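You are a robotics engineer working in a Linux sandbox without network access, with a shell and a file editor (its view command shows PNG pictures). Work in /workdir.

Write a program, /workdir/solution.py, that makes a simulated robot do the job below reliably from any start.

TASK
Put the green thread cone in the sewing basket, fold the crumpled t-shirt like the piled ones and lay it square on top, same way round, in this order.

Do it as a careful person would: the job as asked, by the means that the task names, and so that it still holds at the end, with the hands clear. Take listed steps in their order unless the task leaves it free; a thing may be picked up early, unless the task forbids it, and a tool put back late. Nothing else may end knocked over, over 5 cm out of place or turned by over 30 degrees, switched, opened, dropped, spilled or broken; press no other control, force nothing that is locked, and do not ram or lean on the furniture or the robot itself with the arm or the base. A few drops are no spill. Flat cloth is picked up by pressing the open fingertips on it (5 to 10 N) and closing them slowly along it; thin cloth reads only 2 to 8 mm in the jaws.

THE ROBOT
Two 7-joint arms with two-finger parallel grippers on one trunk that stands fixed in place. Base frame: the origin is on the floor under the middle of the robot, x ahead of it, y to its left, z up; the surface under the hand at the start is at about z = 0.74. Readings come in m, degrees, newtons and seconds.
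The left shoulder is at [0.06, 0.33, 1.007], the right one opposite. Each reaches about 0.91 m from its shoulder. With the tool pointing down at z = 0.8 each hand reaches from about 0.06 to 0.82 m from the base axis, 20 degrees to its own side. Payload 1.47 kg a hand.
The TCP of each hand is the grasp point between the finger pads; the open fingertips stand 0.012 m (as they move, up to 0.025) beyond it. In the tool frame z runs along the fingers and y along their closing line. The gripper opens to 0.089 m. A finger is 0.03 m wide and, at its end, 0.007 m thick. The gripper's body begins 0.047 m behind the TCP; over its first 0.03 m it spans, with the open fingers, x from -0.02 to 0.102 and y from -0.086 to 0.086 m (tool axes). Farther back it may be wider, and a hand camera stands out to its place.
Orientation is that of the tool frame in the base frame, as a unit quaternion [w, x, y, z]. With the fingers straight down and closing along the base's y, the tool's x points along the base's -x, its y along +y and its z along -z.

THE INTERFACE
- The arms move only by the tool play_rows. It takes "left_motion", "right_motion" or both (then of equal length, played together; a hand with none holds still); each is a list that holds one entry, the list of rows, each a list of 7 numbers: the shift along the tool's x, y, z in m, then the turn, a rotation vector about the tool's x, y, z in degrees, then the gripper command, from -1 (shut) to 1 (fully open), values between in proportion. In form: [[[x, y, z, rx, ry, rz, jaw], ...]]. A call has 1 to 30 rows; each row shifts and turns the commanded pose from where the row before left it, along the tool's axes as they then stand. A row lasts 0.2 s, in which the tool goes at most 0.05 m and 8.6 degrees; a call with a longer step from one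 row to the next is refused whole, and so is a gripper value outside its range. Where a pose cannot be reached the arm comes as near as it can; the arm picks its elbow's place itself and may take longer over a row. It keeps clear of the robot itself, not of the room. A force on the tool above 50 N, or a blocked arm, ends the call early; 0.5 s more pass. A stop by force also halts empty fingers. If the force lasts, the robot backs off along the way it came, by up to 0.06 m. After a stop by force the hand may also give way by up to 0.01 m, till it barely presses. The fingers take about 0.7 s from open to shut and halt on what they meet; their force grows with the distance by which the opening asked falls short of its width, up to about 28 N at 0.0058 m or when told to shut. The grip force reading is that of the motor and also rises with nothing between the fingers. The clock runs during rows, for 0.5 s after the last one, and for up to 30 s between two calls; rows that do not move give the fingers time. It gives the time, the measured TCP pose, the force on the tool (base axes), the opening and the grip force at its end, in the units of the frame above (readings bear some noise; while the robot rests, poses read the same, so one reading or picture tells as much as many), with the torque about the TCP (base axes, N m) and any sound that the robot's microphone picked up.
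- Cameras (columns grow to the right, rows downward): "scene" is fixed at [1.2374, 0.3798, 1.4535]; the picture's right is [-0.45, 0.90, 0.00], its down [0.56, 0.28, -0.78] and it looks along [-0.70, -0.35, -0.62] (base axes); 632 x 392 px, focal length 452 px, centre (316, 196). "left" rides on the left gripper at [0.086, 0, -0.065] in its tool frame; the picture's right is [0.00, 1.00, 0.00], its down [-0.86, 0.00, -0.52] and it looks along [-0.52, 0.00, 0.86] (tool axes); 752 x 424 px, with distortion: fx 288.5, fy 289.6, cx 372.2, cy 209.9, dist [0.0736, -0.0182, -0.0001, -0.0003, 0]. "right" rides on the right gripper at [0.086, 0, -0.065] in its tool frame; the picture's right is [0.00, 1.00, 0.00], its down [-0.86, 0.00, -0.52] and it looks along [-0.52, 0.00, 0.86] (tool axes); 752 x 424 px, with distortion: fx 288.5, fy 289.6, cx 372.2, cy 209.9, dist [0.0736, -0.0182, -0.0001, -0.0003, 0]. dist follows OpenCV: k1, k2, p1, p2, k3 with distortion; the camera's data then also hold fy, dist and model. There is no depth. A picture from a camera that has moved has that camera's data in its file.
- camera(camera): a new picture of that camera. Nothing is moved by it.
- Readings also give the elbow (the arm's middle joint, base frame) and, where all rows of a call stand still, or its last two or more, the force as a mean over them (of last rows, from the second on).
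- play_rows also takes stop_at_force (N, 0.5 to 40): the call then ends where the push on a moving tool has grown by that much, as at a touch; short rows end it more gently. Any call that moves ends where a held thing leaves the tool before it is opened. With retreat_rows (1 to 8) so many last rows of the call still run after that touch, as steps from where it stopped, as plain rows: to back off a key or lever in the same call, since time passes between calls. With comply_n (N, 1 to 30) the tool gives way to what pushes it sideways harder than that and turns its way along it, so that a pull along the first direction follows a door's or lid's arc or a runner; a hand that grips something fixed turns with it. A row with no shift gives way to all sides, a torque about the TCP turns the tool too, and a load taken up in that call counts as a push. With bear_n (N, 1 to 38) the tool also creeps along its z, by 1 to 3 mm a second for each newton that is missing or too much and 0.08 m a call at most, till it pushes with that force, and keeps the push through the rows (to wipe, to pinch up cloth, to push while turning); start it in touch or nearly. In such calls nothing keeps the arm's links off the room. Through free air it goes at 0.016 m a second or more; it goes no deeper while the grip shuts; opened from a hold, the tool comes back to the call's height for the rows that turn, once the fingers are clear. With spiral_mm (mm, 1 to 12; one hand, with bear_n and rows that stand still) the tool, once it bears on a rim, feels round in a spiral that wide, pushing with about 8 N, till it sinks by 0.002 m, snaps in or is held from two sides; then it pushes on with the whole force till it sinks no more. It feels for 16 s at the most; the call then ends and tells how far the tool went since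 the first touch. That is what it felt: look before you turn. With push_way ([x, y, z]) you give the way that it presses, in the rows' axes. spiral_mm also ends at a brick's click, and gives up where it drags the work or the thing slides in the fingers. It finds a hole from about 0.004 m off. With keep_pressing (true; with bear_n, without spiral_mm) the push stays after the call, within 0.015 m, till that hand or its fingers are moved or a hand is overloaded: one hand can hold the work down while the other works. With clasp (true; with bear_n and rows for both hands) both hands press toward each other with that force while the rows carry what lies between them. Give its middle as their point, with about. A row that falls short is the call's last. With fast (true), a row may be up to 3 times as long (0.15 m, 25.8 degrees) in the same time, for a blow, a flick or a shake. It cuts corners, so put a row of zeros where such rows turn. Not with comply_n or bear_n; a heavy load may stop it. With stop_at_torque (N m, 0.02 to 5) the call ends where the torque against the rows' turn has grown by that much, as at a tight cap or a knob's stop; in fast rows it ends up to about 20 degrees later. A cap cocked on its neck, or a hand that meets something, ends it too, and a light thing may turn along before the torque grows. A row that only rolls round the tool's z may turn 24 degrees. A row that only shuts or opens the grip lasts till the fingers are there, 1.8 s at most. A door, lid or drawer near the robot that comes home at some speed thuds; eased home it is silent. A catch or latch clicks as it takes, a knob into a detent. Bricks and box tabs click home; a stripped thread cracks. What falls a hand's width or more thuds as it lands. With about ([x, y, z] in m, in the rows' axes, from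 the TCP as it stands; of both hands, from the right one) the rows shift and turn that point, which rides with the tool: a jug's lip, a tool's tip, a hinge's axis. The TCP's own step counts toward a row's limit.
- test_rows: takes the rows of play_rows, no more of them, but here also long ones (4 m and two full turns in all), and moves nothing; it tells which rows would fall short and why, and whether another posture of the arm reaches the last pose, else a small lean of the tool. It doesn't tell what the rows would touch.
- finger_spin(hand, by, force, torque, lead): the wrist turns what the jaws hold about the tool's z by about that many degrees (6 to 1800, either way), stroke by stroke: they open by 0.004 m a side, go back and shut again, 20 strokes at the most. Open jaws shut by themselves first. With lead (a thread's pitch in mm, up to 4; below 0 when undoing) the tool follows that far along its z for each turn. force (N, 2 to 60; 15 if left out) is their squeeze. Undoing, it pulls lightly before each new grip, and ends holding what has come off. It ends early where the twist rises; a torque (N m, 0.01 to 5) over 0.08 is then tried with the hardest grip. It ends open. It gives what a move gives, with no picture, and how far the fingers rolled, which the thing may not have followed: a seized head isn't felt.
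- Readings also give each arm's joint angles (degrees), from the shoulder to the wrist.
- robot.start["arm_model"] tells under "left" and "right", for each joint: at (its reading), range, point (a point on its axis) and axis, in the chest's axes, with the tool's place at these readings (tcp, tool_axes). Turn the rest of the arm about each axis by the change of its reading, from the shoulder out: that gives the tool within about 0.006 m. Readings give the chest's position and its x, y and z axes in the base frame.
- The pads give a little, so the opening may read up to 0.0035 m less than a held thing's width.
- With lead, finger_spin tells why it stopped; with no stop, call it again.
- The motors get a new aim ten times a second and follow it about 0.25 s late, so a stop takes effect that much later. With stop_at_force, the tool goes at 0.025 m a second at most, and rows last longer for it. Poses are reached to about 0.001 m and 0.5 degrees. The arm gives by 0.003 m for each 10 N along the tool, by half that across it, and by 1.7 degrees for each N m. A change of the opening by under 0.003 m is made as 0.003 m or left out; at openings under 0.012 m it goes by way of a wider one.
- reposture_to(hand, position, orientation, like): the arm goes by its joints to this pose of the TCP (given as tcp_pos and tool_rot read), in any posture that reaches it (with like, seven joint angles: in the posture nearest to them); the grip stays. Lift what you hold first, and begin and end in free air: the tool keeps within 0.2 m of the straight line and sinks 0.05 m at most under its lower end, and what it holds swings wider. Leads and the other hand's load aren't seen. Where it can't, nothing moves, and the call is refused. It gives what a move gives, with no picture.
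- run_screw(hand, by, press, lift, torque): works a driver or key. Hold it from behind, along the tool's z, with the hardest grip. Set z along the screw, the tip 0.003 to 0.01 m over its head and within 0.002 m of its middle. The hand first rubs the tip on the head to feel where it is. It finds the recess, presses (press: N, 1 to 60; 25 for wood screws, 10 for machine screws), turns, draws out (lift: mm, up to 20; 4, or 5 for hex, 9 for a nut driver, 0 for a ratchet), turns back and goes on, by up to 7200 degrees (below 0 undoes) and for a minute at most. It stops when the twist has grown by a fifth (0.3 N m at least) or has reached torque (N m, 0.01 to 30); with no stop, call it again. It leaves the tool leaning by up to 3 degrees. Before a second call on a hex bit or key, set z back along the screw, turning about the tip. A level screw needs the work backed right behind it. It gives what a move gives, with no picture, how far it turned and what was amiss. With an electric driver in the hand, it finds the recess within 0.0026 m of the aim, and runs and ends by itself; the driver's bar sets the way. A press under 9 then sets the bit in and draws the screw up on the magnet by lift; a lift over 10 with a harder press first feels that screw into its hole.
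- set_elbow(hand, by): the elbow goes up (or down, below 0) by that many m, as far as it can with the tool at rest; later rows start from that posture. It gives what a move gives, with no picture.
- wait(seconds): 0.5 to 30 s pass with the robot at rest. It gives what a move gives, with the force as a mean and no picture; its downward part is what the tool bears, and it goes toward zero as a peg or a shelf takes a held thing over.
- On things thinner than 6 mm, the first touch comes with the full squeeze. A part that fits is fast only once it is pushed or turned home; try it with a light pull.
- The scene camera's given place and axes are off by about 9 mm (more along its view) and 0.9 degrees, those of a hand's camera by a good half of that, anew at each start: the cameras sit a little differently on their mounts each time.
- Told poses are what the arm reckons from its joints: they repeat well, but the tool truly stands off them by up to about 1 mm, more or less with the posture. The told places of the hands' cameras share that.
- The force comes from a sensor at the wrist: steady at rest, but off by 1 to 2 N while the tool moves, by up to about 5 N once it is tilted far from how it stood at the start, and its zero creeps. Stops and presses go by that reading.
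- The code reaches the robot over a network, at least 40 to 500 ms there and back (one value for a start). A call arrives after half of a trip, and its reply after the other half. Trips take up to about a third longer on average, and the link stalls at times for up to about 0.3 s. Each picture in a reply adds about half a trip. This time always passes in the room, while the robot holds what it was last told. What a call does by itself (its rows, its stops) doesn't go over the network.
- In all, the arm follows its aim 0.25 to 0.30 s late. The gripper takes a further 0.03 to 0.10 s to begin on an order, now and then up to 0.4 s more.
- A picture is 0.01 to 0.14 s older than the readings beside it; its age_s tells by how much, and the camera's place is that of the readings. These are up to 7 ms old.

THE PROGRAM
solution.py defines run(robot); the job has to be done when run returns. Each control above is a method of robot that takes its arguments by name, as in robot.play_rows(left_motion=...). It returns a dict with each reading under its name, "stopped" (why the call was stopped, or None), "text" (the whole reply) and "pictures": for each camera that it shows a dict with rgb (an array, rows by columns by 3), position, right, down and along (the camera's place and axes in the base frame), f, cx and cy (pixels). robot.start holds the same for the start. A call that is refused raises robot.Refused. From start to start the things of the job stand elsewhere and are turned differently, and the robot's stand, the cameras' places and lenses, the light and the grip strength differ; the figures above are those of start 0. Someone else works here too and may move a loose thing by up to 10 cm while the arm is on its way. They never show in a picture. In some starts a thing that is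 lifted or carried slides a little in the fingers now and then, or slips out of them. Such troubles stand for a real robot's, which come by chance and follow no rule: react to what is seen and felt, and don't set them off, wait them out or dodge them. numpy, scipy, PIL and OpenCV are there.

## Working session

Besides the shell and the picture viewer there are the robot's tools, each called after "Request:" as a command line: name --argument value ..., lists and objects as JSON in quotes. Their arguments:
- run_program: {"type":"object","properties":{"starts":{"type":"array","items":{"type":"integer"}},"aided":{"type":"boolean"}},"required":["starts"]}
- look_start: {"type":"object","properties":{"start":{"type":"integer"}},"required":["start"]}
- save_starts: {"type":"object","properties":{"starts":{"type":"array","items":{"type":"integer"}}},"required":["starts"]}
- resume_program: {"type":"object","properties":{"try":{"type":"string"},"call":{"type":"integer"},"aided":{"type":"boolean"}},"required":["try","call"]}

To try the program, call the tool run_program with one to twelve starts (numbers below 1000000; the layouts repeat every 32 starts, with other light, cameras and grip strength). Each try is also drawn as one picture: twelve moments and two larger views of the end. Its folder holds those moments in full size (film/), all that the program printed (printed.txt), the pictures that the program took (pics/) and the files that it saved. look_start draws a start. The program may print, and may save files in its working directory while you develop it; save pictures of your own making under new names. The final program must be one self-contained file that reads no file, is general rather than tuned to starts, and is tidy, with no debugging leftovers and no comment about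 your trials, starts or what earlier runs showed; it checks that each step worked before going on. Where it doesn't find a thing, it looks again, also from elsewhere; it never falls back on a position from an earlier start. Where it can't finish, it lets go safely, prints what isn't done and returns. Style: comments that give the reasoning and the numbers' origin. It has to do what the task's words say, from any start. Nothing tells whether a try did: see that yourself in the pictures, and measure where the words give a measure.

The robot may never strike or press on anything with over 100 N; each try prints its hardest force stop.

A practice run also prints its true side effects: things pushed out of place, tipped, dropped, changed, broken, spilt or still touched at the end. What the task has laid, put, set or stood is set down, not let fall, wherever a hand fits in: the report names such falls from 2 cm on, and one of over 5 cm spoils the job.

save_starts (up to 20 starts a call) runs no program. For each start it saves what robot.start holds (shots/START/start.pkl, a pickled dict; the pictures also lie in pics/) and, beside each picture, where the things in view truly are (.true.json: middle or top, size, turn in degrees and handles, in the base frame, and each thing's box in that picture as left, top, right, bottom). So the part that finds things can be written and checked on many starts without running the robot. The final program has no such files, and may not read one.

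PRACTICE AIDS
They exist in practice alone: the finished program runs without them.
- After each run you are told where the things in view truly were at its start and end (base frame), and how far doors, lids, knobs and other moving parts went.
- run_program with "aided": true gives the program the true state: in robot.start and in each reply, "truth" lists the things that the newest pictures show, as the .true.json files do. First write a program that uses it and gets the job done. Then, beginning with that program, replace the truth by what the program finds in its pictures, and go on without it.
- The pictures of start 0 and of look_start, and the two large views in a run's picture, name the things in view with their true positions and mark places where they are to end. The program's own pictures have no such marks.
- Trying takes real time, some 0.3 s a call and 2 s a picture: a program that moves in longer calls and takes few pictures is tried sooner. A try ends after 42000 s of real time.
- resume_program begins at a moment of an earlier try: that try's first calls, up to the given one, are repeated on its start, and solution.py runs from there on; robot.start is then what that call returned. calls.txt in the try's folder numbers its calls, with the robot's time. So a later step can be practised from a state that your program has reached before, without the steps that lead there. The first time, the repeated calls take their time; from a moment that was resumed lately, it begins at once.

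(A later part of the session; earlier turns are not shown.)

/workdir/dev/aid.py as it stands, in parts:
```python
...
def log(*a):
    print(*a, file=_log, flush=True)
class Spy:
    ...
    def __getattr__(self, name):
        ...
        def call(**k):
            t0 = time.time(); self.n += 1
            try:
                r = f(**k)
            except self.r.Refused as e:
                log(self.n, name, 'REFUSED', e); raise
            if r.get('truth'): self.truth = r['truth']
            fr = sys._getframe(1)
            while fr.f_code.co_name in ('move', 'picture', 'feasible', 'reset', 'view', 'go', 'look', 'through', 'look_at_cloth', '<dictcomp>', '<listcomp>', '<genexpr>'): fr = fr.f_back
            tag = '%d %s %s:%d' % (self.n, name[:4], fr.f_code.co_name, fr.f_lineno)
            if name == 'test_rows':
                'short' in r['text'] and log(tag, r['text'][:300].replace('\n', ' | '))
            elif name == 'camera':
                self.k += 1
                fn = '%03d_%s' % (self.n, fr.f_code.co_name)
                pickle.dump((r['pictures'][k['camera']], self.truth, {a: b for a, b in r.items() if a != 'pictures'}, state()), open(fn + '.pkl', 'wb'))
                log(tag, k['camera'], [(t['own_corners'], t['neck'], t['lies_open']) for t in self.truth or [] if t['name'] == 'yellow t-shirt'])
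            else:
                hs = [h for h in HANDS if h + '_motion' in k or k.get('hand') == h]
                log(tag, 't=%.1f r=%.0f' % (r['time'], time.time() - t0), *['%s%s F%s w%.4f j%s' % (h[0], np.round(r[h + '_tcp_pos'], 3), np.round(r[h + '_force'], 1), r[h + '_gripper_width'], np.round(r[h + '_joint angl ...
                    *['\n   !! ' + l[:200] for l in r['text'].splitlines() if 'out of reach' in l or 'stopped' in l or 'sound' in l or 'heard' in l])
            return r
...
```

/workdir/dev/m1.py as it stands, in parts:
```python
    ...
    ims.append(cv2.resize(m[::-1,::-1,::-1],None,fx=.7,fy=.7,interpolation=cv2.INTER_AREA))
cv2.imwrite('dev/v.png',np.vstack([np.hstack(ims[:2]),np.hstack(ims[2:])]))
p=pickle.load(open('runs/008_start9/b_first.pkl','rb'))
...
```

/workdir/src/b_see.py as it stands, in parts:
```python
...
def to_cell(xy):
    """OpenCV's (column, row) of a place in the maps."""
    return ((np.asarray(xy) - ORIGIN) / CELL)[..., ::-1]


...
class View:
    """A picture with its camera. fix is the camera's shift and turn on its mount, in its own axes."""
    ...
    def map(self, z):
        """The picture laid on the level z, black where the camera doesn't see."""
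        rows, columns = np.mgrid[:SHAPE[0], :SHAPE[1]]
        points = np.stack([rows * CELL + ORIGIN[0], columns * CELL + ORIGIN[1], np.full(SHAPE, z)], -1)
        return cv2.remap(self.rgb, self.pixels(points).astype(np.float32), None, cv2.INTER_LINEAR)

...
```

Request:
run_program --starts '[1,7,10,13,4,27,16,3,22,26,0,21]' --aided true

```text
start 1: the program ran to its end; ended at 318 s after 182 calls; force stops 0; side effects: none; picture: runs/011_start1/film.png
truly, at the start (base frame, m): green thread cone middle [0.283, -0.217, 0.783], turned 83.0 degrees; tee basket top [0.506, 0.405, 0.744], turned -62.0 degrees; yellow t-shirt middle [0.514, 0.039, 0.764], its own corners (two of the hem, then the upper outer ends) [[0.497, 0.065, 0.741], [0.494, 0.039, 0.741], [0.553, 0.001, 0.741], [0.433, 0.026, 0.747]], the middle of its top edge [0.571, 0.061, 0.75], 23% lying open; sewing basket middle [0.506, 0.405, 0.765], turned -62.0 degrees; folded yellow t-shirt middle [0.466, -0.429, 0.771], turned -68.0 degrees; folded yellow t-shirt middle [0.479, -0.431, 0.75], turned -70.0 degrees
truly, at the end (base frame, m): green thread cone middle [0.512, 0.408, 0.787], turned 159.0 degrees; tee basket top [0.507, 0.405, 0.744], turned -62.0 degrees; yellow t-shirt middle [0.509, -0.015, 0.748], its own corners (two of the hem, then the upper outer ends) [[0.327, -0.145, 0.762], [0.334, 0.153, 0.757], [0.57, 0.092, 0.758], [0.576, -0.201, 0.741]], the middle of its top edge [0.702, 0.001, 0.742], 75% lying open; folded yellow t-shirt middle [0.466, -0.429, 0.771], turned -68.0 degrees; folded yellow t-shirt middle [0.479, -0.431, 0.75], turned -70.0 degrees; sewing basket middle [0.507, 0.405, 0.765], turned -62.0 degrees
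Not done: an arm fell short of its goal

start 7: the program ran to its end; ended at 423 s after 193 calls; force stops 0; side effects: none; picture: runs/011_start7/film.png
truly, at the start (base frame, m): green thread cone middle [0.243, -0.265, 0.783], turned 101.0 degrees; tee basket top [0.41, 0.446, 0.744], turned -81.0 degrees; yellow t-shirt middle [0.511, 0.043, 0.764], its own corners (two of the hem, then the upper outer ends) [[0.502, 0.072, 0.741], [0.491, 0.049, 0.741], [0.536, -0.005, 0.741], [0.429, 0.055, 0.747]], the middle of its top edge [0.571, 0.046, 0.75], 23% lying open; folded yellow t-shirt middle [0.462, -0.333, 0.771], turned -77.0 degrees; folded yellow t-shirt middle [0.476, -0.331, 0.75], turned -79.0 degrees; sewing basket middle [0.41, 0.446, 0.765], turned -81.0 degrees
truly, at the end (base frame, m): green thread cone middle [0.418, 0.447, 0.787], turned -160.0 degrees; tee basket top [0.411, 0.446, 0.744], turned -81.0 degrees; yellow t-shirt middle [0.38, 0.065, 0.753], its own corners (two of the hem, then the upper outer ends) [[0.534, 0.056, 0.742], [0.378, -0.116, 0.752], [0.341, -0.156, 0.756], [0.366, 0.304, 0.762]], the middle of its top edge [0.409, 0.084, 0.756], 41% lying open; folded yellow t-shirt middle [0.462, -0.333, 0.771], turned -77.0 degrees; sewing basket middle [0.411, 0.446, 0.765], turned -81.0 degrees; folded yellow t-shirt middle [0.476, -0.331, 0.75], turned -79.0 degrees
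Not done: the shirt could not be spread out

start 10: the program ran to its end; ended at 358 s after 195 calls; force stops 0; side effects: none; picture: runs/011_start10/film.png
truly, at the start (base frame, m): green thread cone middle [0.294, -0.198, 0.783], turned -109.0 degrees; tee basket top [0.586, 0.44, 0.744], turned -106.0 degrees; yellow t-shirt middle [0.504, -0.034, 0.764], its own corners (two of the hem, then the upper outer ends) [[0.497, -0.004, 0.741], [0.485, -0.026, 0.741], [0.527, -0.083, 0.741], [0.423, -0.017, 0.747]], the middle of its top edge [0.565, -0.034, 0.75], 23% lying open; sewing basket middle [0.586, 0.44, 0.765], turned -106.0 degrees
truly, at the end (base frame, m): green thread cone middle [0.591, 0.439, 0.787], turned -34.0 degrees; tee basket top [0.586, 0.441, 0.744], turned -106.0 degrees; yellow t-shirt middle [0.433, 0.069, 0.746], its own corners (two of the hem, then the upper outer ends) [[0.358, -0.209, 0.744], [0.547, 0.014, 0.758], [0.359, 0.307, 0.754], [0.616, -0.029, 0.741]], the middle of its top edge [0.515, 0.211, 0.742], 61% lying open; folded yellow t-shirt middle [0.604, -0.355, 0.771], turned -106.0 degrees; sewing basket middle [0.586, 0.441, 0.765], turned -106.0 degrees; folded yellow t-shirt middle [0.611, -0.365, 0.75], turned -109.0 degrees
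Not done: the shirt could not be spread out

start 13: the program ran to its end; ended at 408 s after 208 calls; force stops 0; side effects: none; picture: runs/011_start13/film.png
truly, at the start (base frame, m): green thread cone middle [0.35, -0.145, 0.783], turned 17.0 degrees; tee basket top [0.534, 0.368, 0.744], turned -62.0 degrees; yellow t-shirt middle [0.449, -0.036, 0.764], its own corners (two of the hem, then the upper outer ends) [[0.443, -0.006, 0.741], [0.43, -0.027, 0.741], [0.469, -0.086, 0.741], [0.369, -0.016, 0.747]], the middle of its top edge [0.509, -0.039, 0.75], 24% lying open; folded yellow t-shirt middle [0.549, -0.405, 0.771], turned -112.0 degrees; folded yellow t-shirt middle [0.555, -0.411, 0.75], turned -115.0 degrees; sewing basket middle [0.534, 0.368, 0.765], turned -62.0 degrees
truly, at the end (base frame, m): green thread cone middle [0.535, 0.367, 0.787], turned 78.0 degrees; tee basket top [0.534, 0.368, 0.744], turned -62.0 degrees; yellow t-shirt middle [0.395, -0.033, 0.75], its own corners (two of the hem, then the upper outer ends) [[0.494, -0.075, 0.742], [0.408, -0.225, 0.743], [0.343, -0.245, 0.755], [0.357, 0.238, 0.758]], the middle of its top edge [0.418, -0.007, 0.763], 46% lying open; folded yellow t-shirt middle [0.549, -0.405, 0.771], turned -112.0 degrees; sewing basket middle [0.534, 0.368, 0.765], turned -62.0 degrees; folded yellow t-shirt middle [0.555, -0.411, 0.75], turned -115.0 degrees
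Not done: the shirt could not be spread out

start 4: the program ran to its end; ended at 336 s after 181 calls; force stops 0; side effects: none; picture: runs/011_start4/film.png
truly, at the start (base frame, m): green thread cone middle [0.389, -0.327, 0.783], turned -50.0 degrees; tee basket top [0.375, 0.287, 0.744], turned -85.0 degrees; yellow t-shirt middle [0.53, -0.111, 0.764], its own corners (two of the hem, then the upper outer ends) [[0.529, -0.08, 0.741], [0.513, -0.1, 0.741], [0.544, -0.163, 0.741], [0.454, -0.079, 0.747]], the middle of its top edge [0.59, -0.122, 0.75], 23% lying open; sewing basket middle [0.375, 0.287, 0.765], turned -85.0 degrees; folded yellow t-shirt middle [0.565, -0.485, 0.771], turned -92.0 degrees; folded yellow t-shirt middle [0.575, -0.496, 0.75], turned -95.0 degrees
truly, at the end (base frame, m): green thread cone middle [0.374, 0.29, 0.787], turned 70.0 degrees; tee basket top [0.375, 0.287, 0.744], turned -85.0 degrees; yellow t-shirt middle [0.534, -0.085, 0.745], its own corners (two of the hem, then the upper outer ends) [[0.339, -0.246, 0.741], [0.339, 0.057, 0.742], [0.623, 0.069, 0.741], [0.663, -0.266, 0.763]], the middle of its top edge [0.731, -0.087, 0.742], 87% lying open; sewing basket middle [0.375, 0.287, 0.765], turned -85.0 degrees; folded yellow t-shirt middle [0.565, -0.485, 0.771], turned -92.0 degrees; folded yellow t-shirt middle [0.575, -0.496, 0.75], turned -95.0 degrees
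Not done: the shirt could not be spread out

start 27: the program ran to its end; ended at 370 s after 198 calls; force stops 0; side effects: none; picture: runs/011_start27/film.png
truly, at the start (base frame, m): green thread cone middle [0.314, -0.194, 0.783], turned 140.0 degrees; tee basket top [0.45, 0.546, 0.744], turned -90.0 degrees; yellow t-shirt middle [0.504, 0.079, 0.764], its own corners (two of the hem, then the upper outer ends) [[0.501, 0.109, 0.741], [0.486, 0.089, 0.741], [0.52, 0.027, 0.741], [0.426, 0.106, 0.747]], the middle of its top edge [0.564, 0.07, 0.75], 23% lying open; sewing basket middle [0.45, 0.546, 0.765], turned -90.0 degrees; folded yellow t-shirt middle [0.535, -0.22, 0.771], turned -87.0 degrees; folded yellow t-shirt middle [0.547, -0.226, 0.75], turned -90.0 degrees
truly, at the end (base frame, m): green thread cone middle [0.464, 0.546, 0.787], turned -140.0 degrees; tee basket top [0.451, 0.547, 0.744], turned -90.0 degrees; yellow t-shirt middle [0.379, 0.14, 0.758], its own corners (two of the hem, then the upper outer ends) [[0.399, 0.113, 0.741], [0.463, -0.047, 0.752], [0.368, -0.077, 0.756], [0.365, 0.414, 0.744]], the middle of its top edge [0.433, 0.162, 0.742], 31% lying open; sewing basket middle [0.451, 0.547, 0.765], turned -90.0 degrees; folded yellow t-shirt middle [0.535, -0.22, 0.771], turned -87.0 degrees; folded yellow t-shirt middle [0.547, -0.226, 0.75], turned -90.0 degrees
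Not done: the shirt could not be spread out

start 16: the program ran to its end; ended at 379 s after 207 calls; force stops 0; side effects: none; picture: runs/011_start16/film.png
truly, at the start (base frame, m): green thread cone middle [0.245, -0.208, 0.783], turned -107.0 degrees; tee basket top [0.373, 0.369, 0.744], turned -104.0 degrees; yellow t-shirt middle [0.48, -0.08, 0.764], its own corners (two of the hem, then the upper outer ends) [[0.464, -0.053, 0.741], [0.459, -0.078, 0.741], [0.515, -0.121, 0.741], [0.397, -0.086, 0.747]], the middle of its top edge [0.538, -0.063, 0.75], 23% lying open; sewing basket middle [0.373, 0.369, 0.765], turned -104.0 degrees; folded yellow t-shirt middle [0.334, -0.401, 0.771], turned -92.0 degrees; folded yellow t-shirt middle [0.345, -0.412, 0.75], turned -94.0 degrees
truly, at the end (base frame, m): green thread cone middle [0.379, 0.366, 0.787], turned -32.0 degrees; tee basket top [0.374, 0.369, 0.744], turned -104.0 degrees; yellow t-shirt middle [0.523, -0.013, 0.745], its own corners (two of the hem, then the upper outer ends) [[0.36, -0.162, 0.757], [0.367, 0.132, 0.757], [0.615, 0.14, 0.746], [0.608, -0.183, 0.741]], the middle of its top edge [0.718, -0.02, 0.742], 85% lying open; folded yellow t-shirt middle [0.334, -0.401, 0.771], turned -92.0 degrees; sewing basket middle [0.374, 0.369, 0.765], turned -104.0 degrees; folded yellow t-shirt middle [0.345, -0.412, 0.75], turned -94.0 degrees
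Not done: the shirt could not be spread out

start 3: the program ran to its end; ended at 358 s after 185 calls; force stops 0; side effects: none; picture: runs/011_start3/film.png
truly, at the start (base frame, m): green thread cone middle [0.373, -0.266, 0.783], turned 61.0 degrees; tee basket top [0.499, 0.402, 0.744], turned -120.0 degrees; yellow t-shirt middle [0.598, -0.012, 0.764], its own corners (two of the hem, then the upper outer ends) [[0.586, 0.017, 0.741], [0.577, -0.007, 0.741], [0.628, -0.057, 0.741], [0.515, -0.007, 0.747]], the middle of its top edge [0.658, -0.003, 0.75], 23% lying open; sewing basket middle [0.499, 0.402, 0.765], turned -120.0 degrees
truly, at the end (base frame, m): green thread cone middle [0.497, 0.407, 0.787], turned 136.0 degrees; tee basket top [0.5, 0.402, 0.744], turned -120.0 degrees; yellow t-shirt middle [0.411, 0.033, 0.751], its own corners (two of the hem, then the upper outer ends) [[0.338, -0.237, 0.754], [0.55, -0.032, 0.742], [0.342, 0.25, 0.757], [0.479, 0.067, 0.762]], the middle of its top edge [0.477, 0.178, 0.742], 42% lying open; sewing basket middle [0.5, 0.402, 0.765], turned -120.0 degrees; folded yellow t-shirt middle [0.671, -0.396, 0.771], turned -100.0 degrees; folded yellow t-shirt middle [0.68, -0.41, 0.75], turned -102.0 degrees
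Not done: the shirt could not be spread out

start 22: the program ran to its end; ended at 386 s after 205 calls; force stops 0; side effects: none; picture: runs/011_start22/film.png
truly, at the start (base frame, m): green thread cone middle [0.371, -0.363, 0.783], turned 166.0 degrees; tee basket top [0.534, 0.207, 0.744], turned -54.0 degrees; yellow t-shirt middle [0.589, -0.208, 0.764], its own corners (two of the hem, then the upper outer ends) [[0.582, -0.178, 0.741], [0.57, -0.2, 0.741], [0.612, -0.257, 0.741], [0.508, -0.19, 0.747]], the middle of its top edge [0.65, -0.209, 0.75], 23% lying open; sewing basket middle [0.534, 0.207, 0.765], turned -54.0 degrees
truly, at the end (base frame, m): green thread cone middle [0.525, 0.213, 0.787], turned -154.0 degrees; tee basket top [0.535, 0.206, 0.744], turned -54.0 degrees; yellow t-shirt middle [0.365, -0.198, 0.754], its own corners (two of the hem, then the upper outer ends) [[0.365, -0.046, 0.762], [0.526, -0.259, 0.749], [0.366, -0.33, 0.748], [0.37, 0.026, 0.748]], the middle of its top edge [0.363, -0.164, 0.771], 36% lying open; sewing basket middle [0.535, 0.206, 0.765], turned -54.0 degrees; folded yellow t-shirt middle [0.668, -0.588, 0.771], turned -116.0 degrees; folded yellow t-shirt middle [0.673, -0.594, 0.75], turned -118.0 degrees
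Not done: the shirt could not be spread out

start 26: the program ran to its end; ended at 363 s after 174 calls; force stops 0; side effects: none; picture: runs/011_start26/film.png
truly, at the start (base frame, m): green thread cone middle [0.507, 0.058, 0.783], turned -56.0 degrees; tee basket top [0.624, 0.577, 0.744], turned -112.0 degrees; yellow t-shirt middle [0.664, 0.219, 0.764], its own corners (two of the hem, then the upper outer ends) [[0.645, 0.243, 0.741], [0.643, 0.218, 0.741], [0.705, 0.183, 0.741], [0.583, 0.201, 0.747]], the middle of its top edge [0.719, 0.243, 0.75], 23% lying open; folded yellow t-shirt middle [0.657, -0.168, 0.771], turned -79.0 degrees; folded yellow t-shirt middle [0.671, -0.167, 0.75], turned -81.0 degrees; sewing basket middle [0.624, 0.577, 0.765], turned -112.0 degrees
truly, at the end (base frame, m): green thread cone middle [0.627, 0.576, 0.787], turned 3.0 degrees; tee basket top [0.625, 0.577, 0.744], turned -112.0 degrees; yellow t-shirt middle [0.448, 0.197, 0.753], its own corners (two of the hem, then the upper outer ends) [[0.44, 0.459, 0.752], [0.55, 0.3, 0.744], [0.407, 0.029, 0.752], [0.516, 0.303, 0.751]], the middle of its top edge [0.476, 0.054, 0.751], 40% lying open; sewing basket middle [0.625, 0.577, 0.765], turned -112.0 degrees; folded yellow t-shirt middle [0.657, -0.168, 0.771], turned -79.0 degrees; folded yellow t-shirt middle [0.671, -0.167, 0.75], turned -81.0 degrees
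Not done: the shirt could not be spread out

start 0: the program ran to its end; ended at 373 s after 212 calls; force stops 0; side effects: none; picture: runs/011_start0/film.png
truly, at the start (base frame, m): green thread cone middle [0.522, -0.333, 0.783], turned -23.0 degrees; tee basket top [0.62, 0.317, 0.744], turned -110.0 degrees; yellow t-shirt middle [0.658, -0.097, 0.764], its own corners (two of the hem, then the upper outer ends) [[0.654, -0.067, 0.741], [0.64, -0.088, 0.741], [0.677, -0.148, 0.741], [0.579, -0.073, 0.747]], the middle of its top edge [0.719, -0.103, 0.75], 24% lying open; sewing basket middle [0.62, 0.317, 0.765], turned -110.0 degrees
truly, at the end (base frame, m): green thread cone middle [0.628, 0.314, 0.787], turned 56.0 degrees; tee basket top [0.62, 0.317, 0.744], turned -110.0 degrees; yellow t-shirt middle [0.543, -0.032, 0.747], its own corners (two of the hem, then the upper outer ends) [[0.357, -0.203, 0.743], [0.351, 0.087, 0.745], [0.655, 0.138, 0.744], [0.638, -0.199, 0.741]], the middle of its top edge [0.741, -0.006, 0.744], 77% lying open; sewing basket middle [0.62, 0.317, 0.765], turned -110.0 degrees; folded yellow t-shirt middle [0.732, -0.452, 0.771], turned -111.0 degrees; folded yellow t-shirt middle [0.738, -0.459, 0.75], turned -113.0 degrees
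Not done: an arm fell short of its goal

start 21: the program ran to its end; ended at 372 s after 199 calls; force stops 0; side effects: none; picture: runs/011_start21/film.png
truly, at the start (base frame, m): green thread cone middle [0.567, -0.358, 0.783], turned 129.0 degrees; tee basket top [0.592, 0.288, 0.744], turned -97.0 degrees; yellow t-shirt middle [0.7, -0.11, 0.764], its own corners (two of the hem, then the upper outer ends) [[0.681, -0.086, 0.741], [0.679, -0.111, 0.741], [0.741, -0.145, 0.741], [0.619, -0.129, 0.747]], the middle of its top edge [0.755, -0.085, 0.75], 23% lying open; sewing basket middle [0.592, 0.288, 0.765], turned -97.0 degrees
truly, at the end (base frame, m): green thread cone middle [0.587, 0.282, 0.787], turned -157.0 degrees; tee basket top [0.593, 0.288, 0.744], turned -97.0 degrees; yellow t-shirt middle [0.59, -0.118, 0.746], its own corners (two of the hem, then the upper outer ends) [[0.383, -0.257, 0.756], [0.371, -0.018, 0.761], [0.659, 0.056, 0.741], [0.666, -0.32, 0.743]], the middle of its top edge [0.789, -0.105, 0.742], 84% lying open; folded yellow t-shirt middle [0.655, -0.534, 0.771], turned -96.0 degrees; folded yellow t-shirt middle [0.665, -0.549, 0.75], turned -98.0 degrees; sewing basket middle [0.593, 0.288, 0.765], turned -97.0 degrees
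Not done: an arm fell short of its goal
```

```bash
cd /workdir && cat > dev/seq.py <<'EOF'
# usage: seq.py run starts... [-s scale] [-f first_call] [-m maxcols]: one row per start of the cloth pictures as maps, with the grips that followed
import sys,pickle,glob,re,os
exec(''.join(open(f).read() for f in sorted(glob.glob('src/[a-d]_*.py'))))
a=sys.argv[1:]; opt=dict(s=0.62,f=0,m=9,n='run|shake|change|fold|pile|sprea|tidy|neat|check',w=0)
for k in list(opt):
    if '-'+k in a: i=a.index('-'+k); opt[k]=type(opt[k])(a[i+1]); del a[i:i+2]
rows=[]
for n in a[1:]:
    d=f'runs/{a[0]}_start{n}'; L=open(d+'/log.txt').read().splitlines(); ims=[]
    first=next((i for i,l in enumerate(L) if re.match(r'\s+FIT',l)),0)
    cams=[(i,l) for i,l in enumerate(L) if ' came ' in l and i>=first-1 and 'scene' not in l]
    for k,(i,l) in enumerate(cams):
        c=int(l.split()[0]); f=glob.glob(d+'/%03d_*.pkl'%c)[0]
        if c<opt['f'] or not re.search(opt['n'],f.split('/')[-1]): continue
        nxt=L[i+1:cams[k+1][0]] if k+1<len(cams) else L[i+1:]
        if len(nxt)==1 and k+1<len(cams) and nxt[0].split()[2].split(':')[0]==l.split()[2].split(':')[0] and 'run' in f: continue
        p=pickle.load(open(f,'rb')); st=p[3]; hand=l.split()[3]; m=View(p[0],st['fix'][hand]).map(0.746).copy()
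        t=[t for t in p[1] or [] if t['name']=='yellow t-shirt']
        if t:
            for j,q in enumerate(t[0]['own_corners']): cv2.circle(m,tuple(to_cell(q[:2]).astype(int)),4,(255,0,0) if j<2 else (0,0,255),-1)
        for x in nxt:
            if re.match(r'\d+ play pinch',x):
                for h,v in re.findall(r' ([lr])\[([^\]]*)\]',x): cv2.circle(m,tuple(to_cell(np.array(v.split(),float)[:2]).astype(int)),8,(0,0,0),2)
        cen=st['centre'] if 'pile' not in f else (st['centre']+st['pile']['centre'])/2
        cc=to_cell(cen).astype(int); m=np.pad(m,((200,200),(200,200),(0,0)))[cc[1]+65:cc[1]+325,cc[0]+50:cc[0]+350][::-1,::-1,::-1].copy()
        m=cv2.resize(m,None,fx=opt['s'],fy=opt['s'],interpolation=cv2.INTER_AREA)
        txt=['%s:%d '%(n,c)+' '.join(x.split()[2] for x in nxt if 'FIT' in x)+' '+' '.join(x.split()[1][:4]+x.split()[2][0] for x in nxt if 'TAKE' in x and 'None' not in x)]+[x.strip()[8:36] for x in nxt if 'TROUBLE' in x][:2]
        for j,x in enumerate(txt): cv2.putText(m,x,(2,11+12*j),0,0.38,(0,0,0) if j==0 else (0,0,200),1,cv2.LINE_AA)
        ims.append(m)
    ims=ims if opt['w'] else ims[:opt['m']]
    for i in range(0,len(ims),opt['m']): rows.append(np.hstack((ims[i:i+opt['m']]+[ims[0]*0]*opt['m'])[:opt['m']]))
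cv2.imwrite('dev/v.png',np.vstack(rows))
EOF
python3 dev/seq.py 011 1 4 22 10 16 0 -m 10 -s 0.6 && cp dev/v.png dev/v2.png && python3 dev/seq.py 011 7 27 26 13 3 21 -m 10 -s 0.6; grep -h "TROUBLE" runs/011_start*/log.txt | cut -c1-110 | sort | uniq -c | sort -rn
```

```text
      9    TROUBLE the shirt could not be spread out run run run
      4    TROUBLE the thread cone has moved carry run run
      4    TROUBLE an arm fell short of its goal move let_go run
      2    TROUBLE no corner of the shirt is within reach take_corner shake_out run
      2    TROUBLE an arm fell short of its goal move release fold_over
      1    TROUBLE stopped in row 4 (left hand): the held thing left the tool; the commanded pose is now the measured 
      1    TROUBLE no way for the right hand go pinch take_corner
      1    TROUBLE no way for the left hand go pinch take_corner
      1    TROUBLE an arm fell short of its goal move through lay
      1    TROUBLE an arm fell short of its goal move through change_hands
      1    TROUBLE an arm fell short of its goal move fold_over fold_side
```

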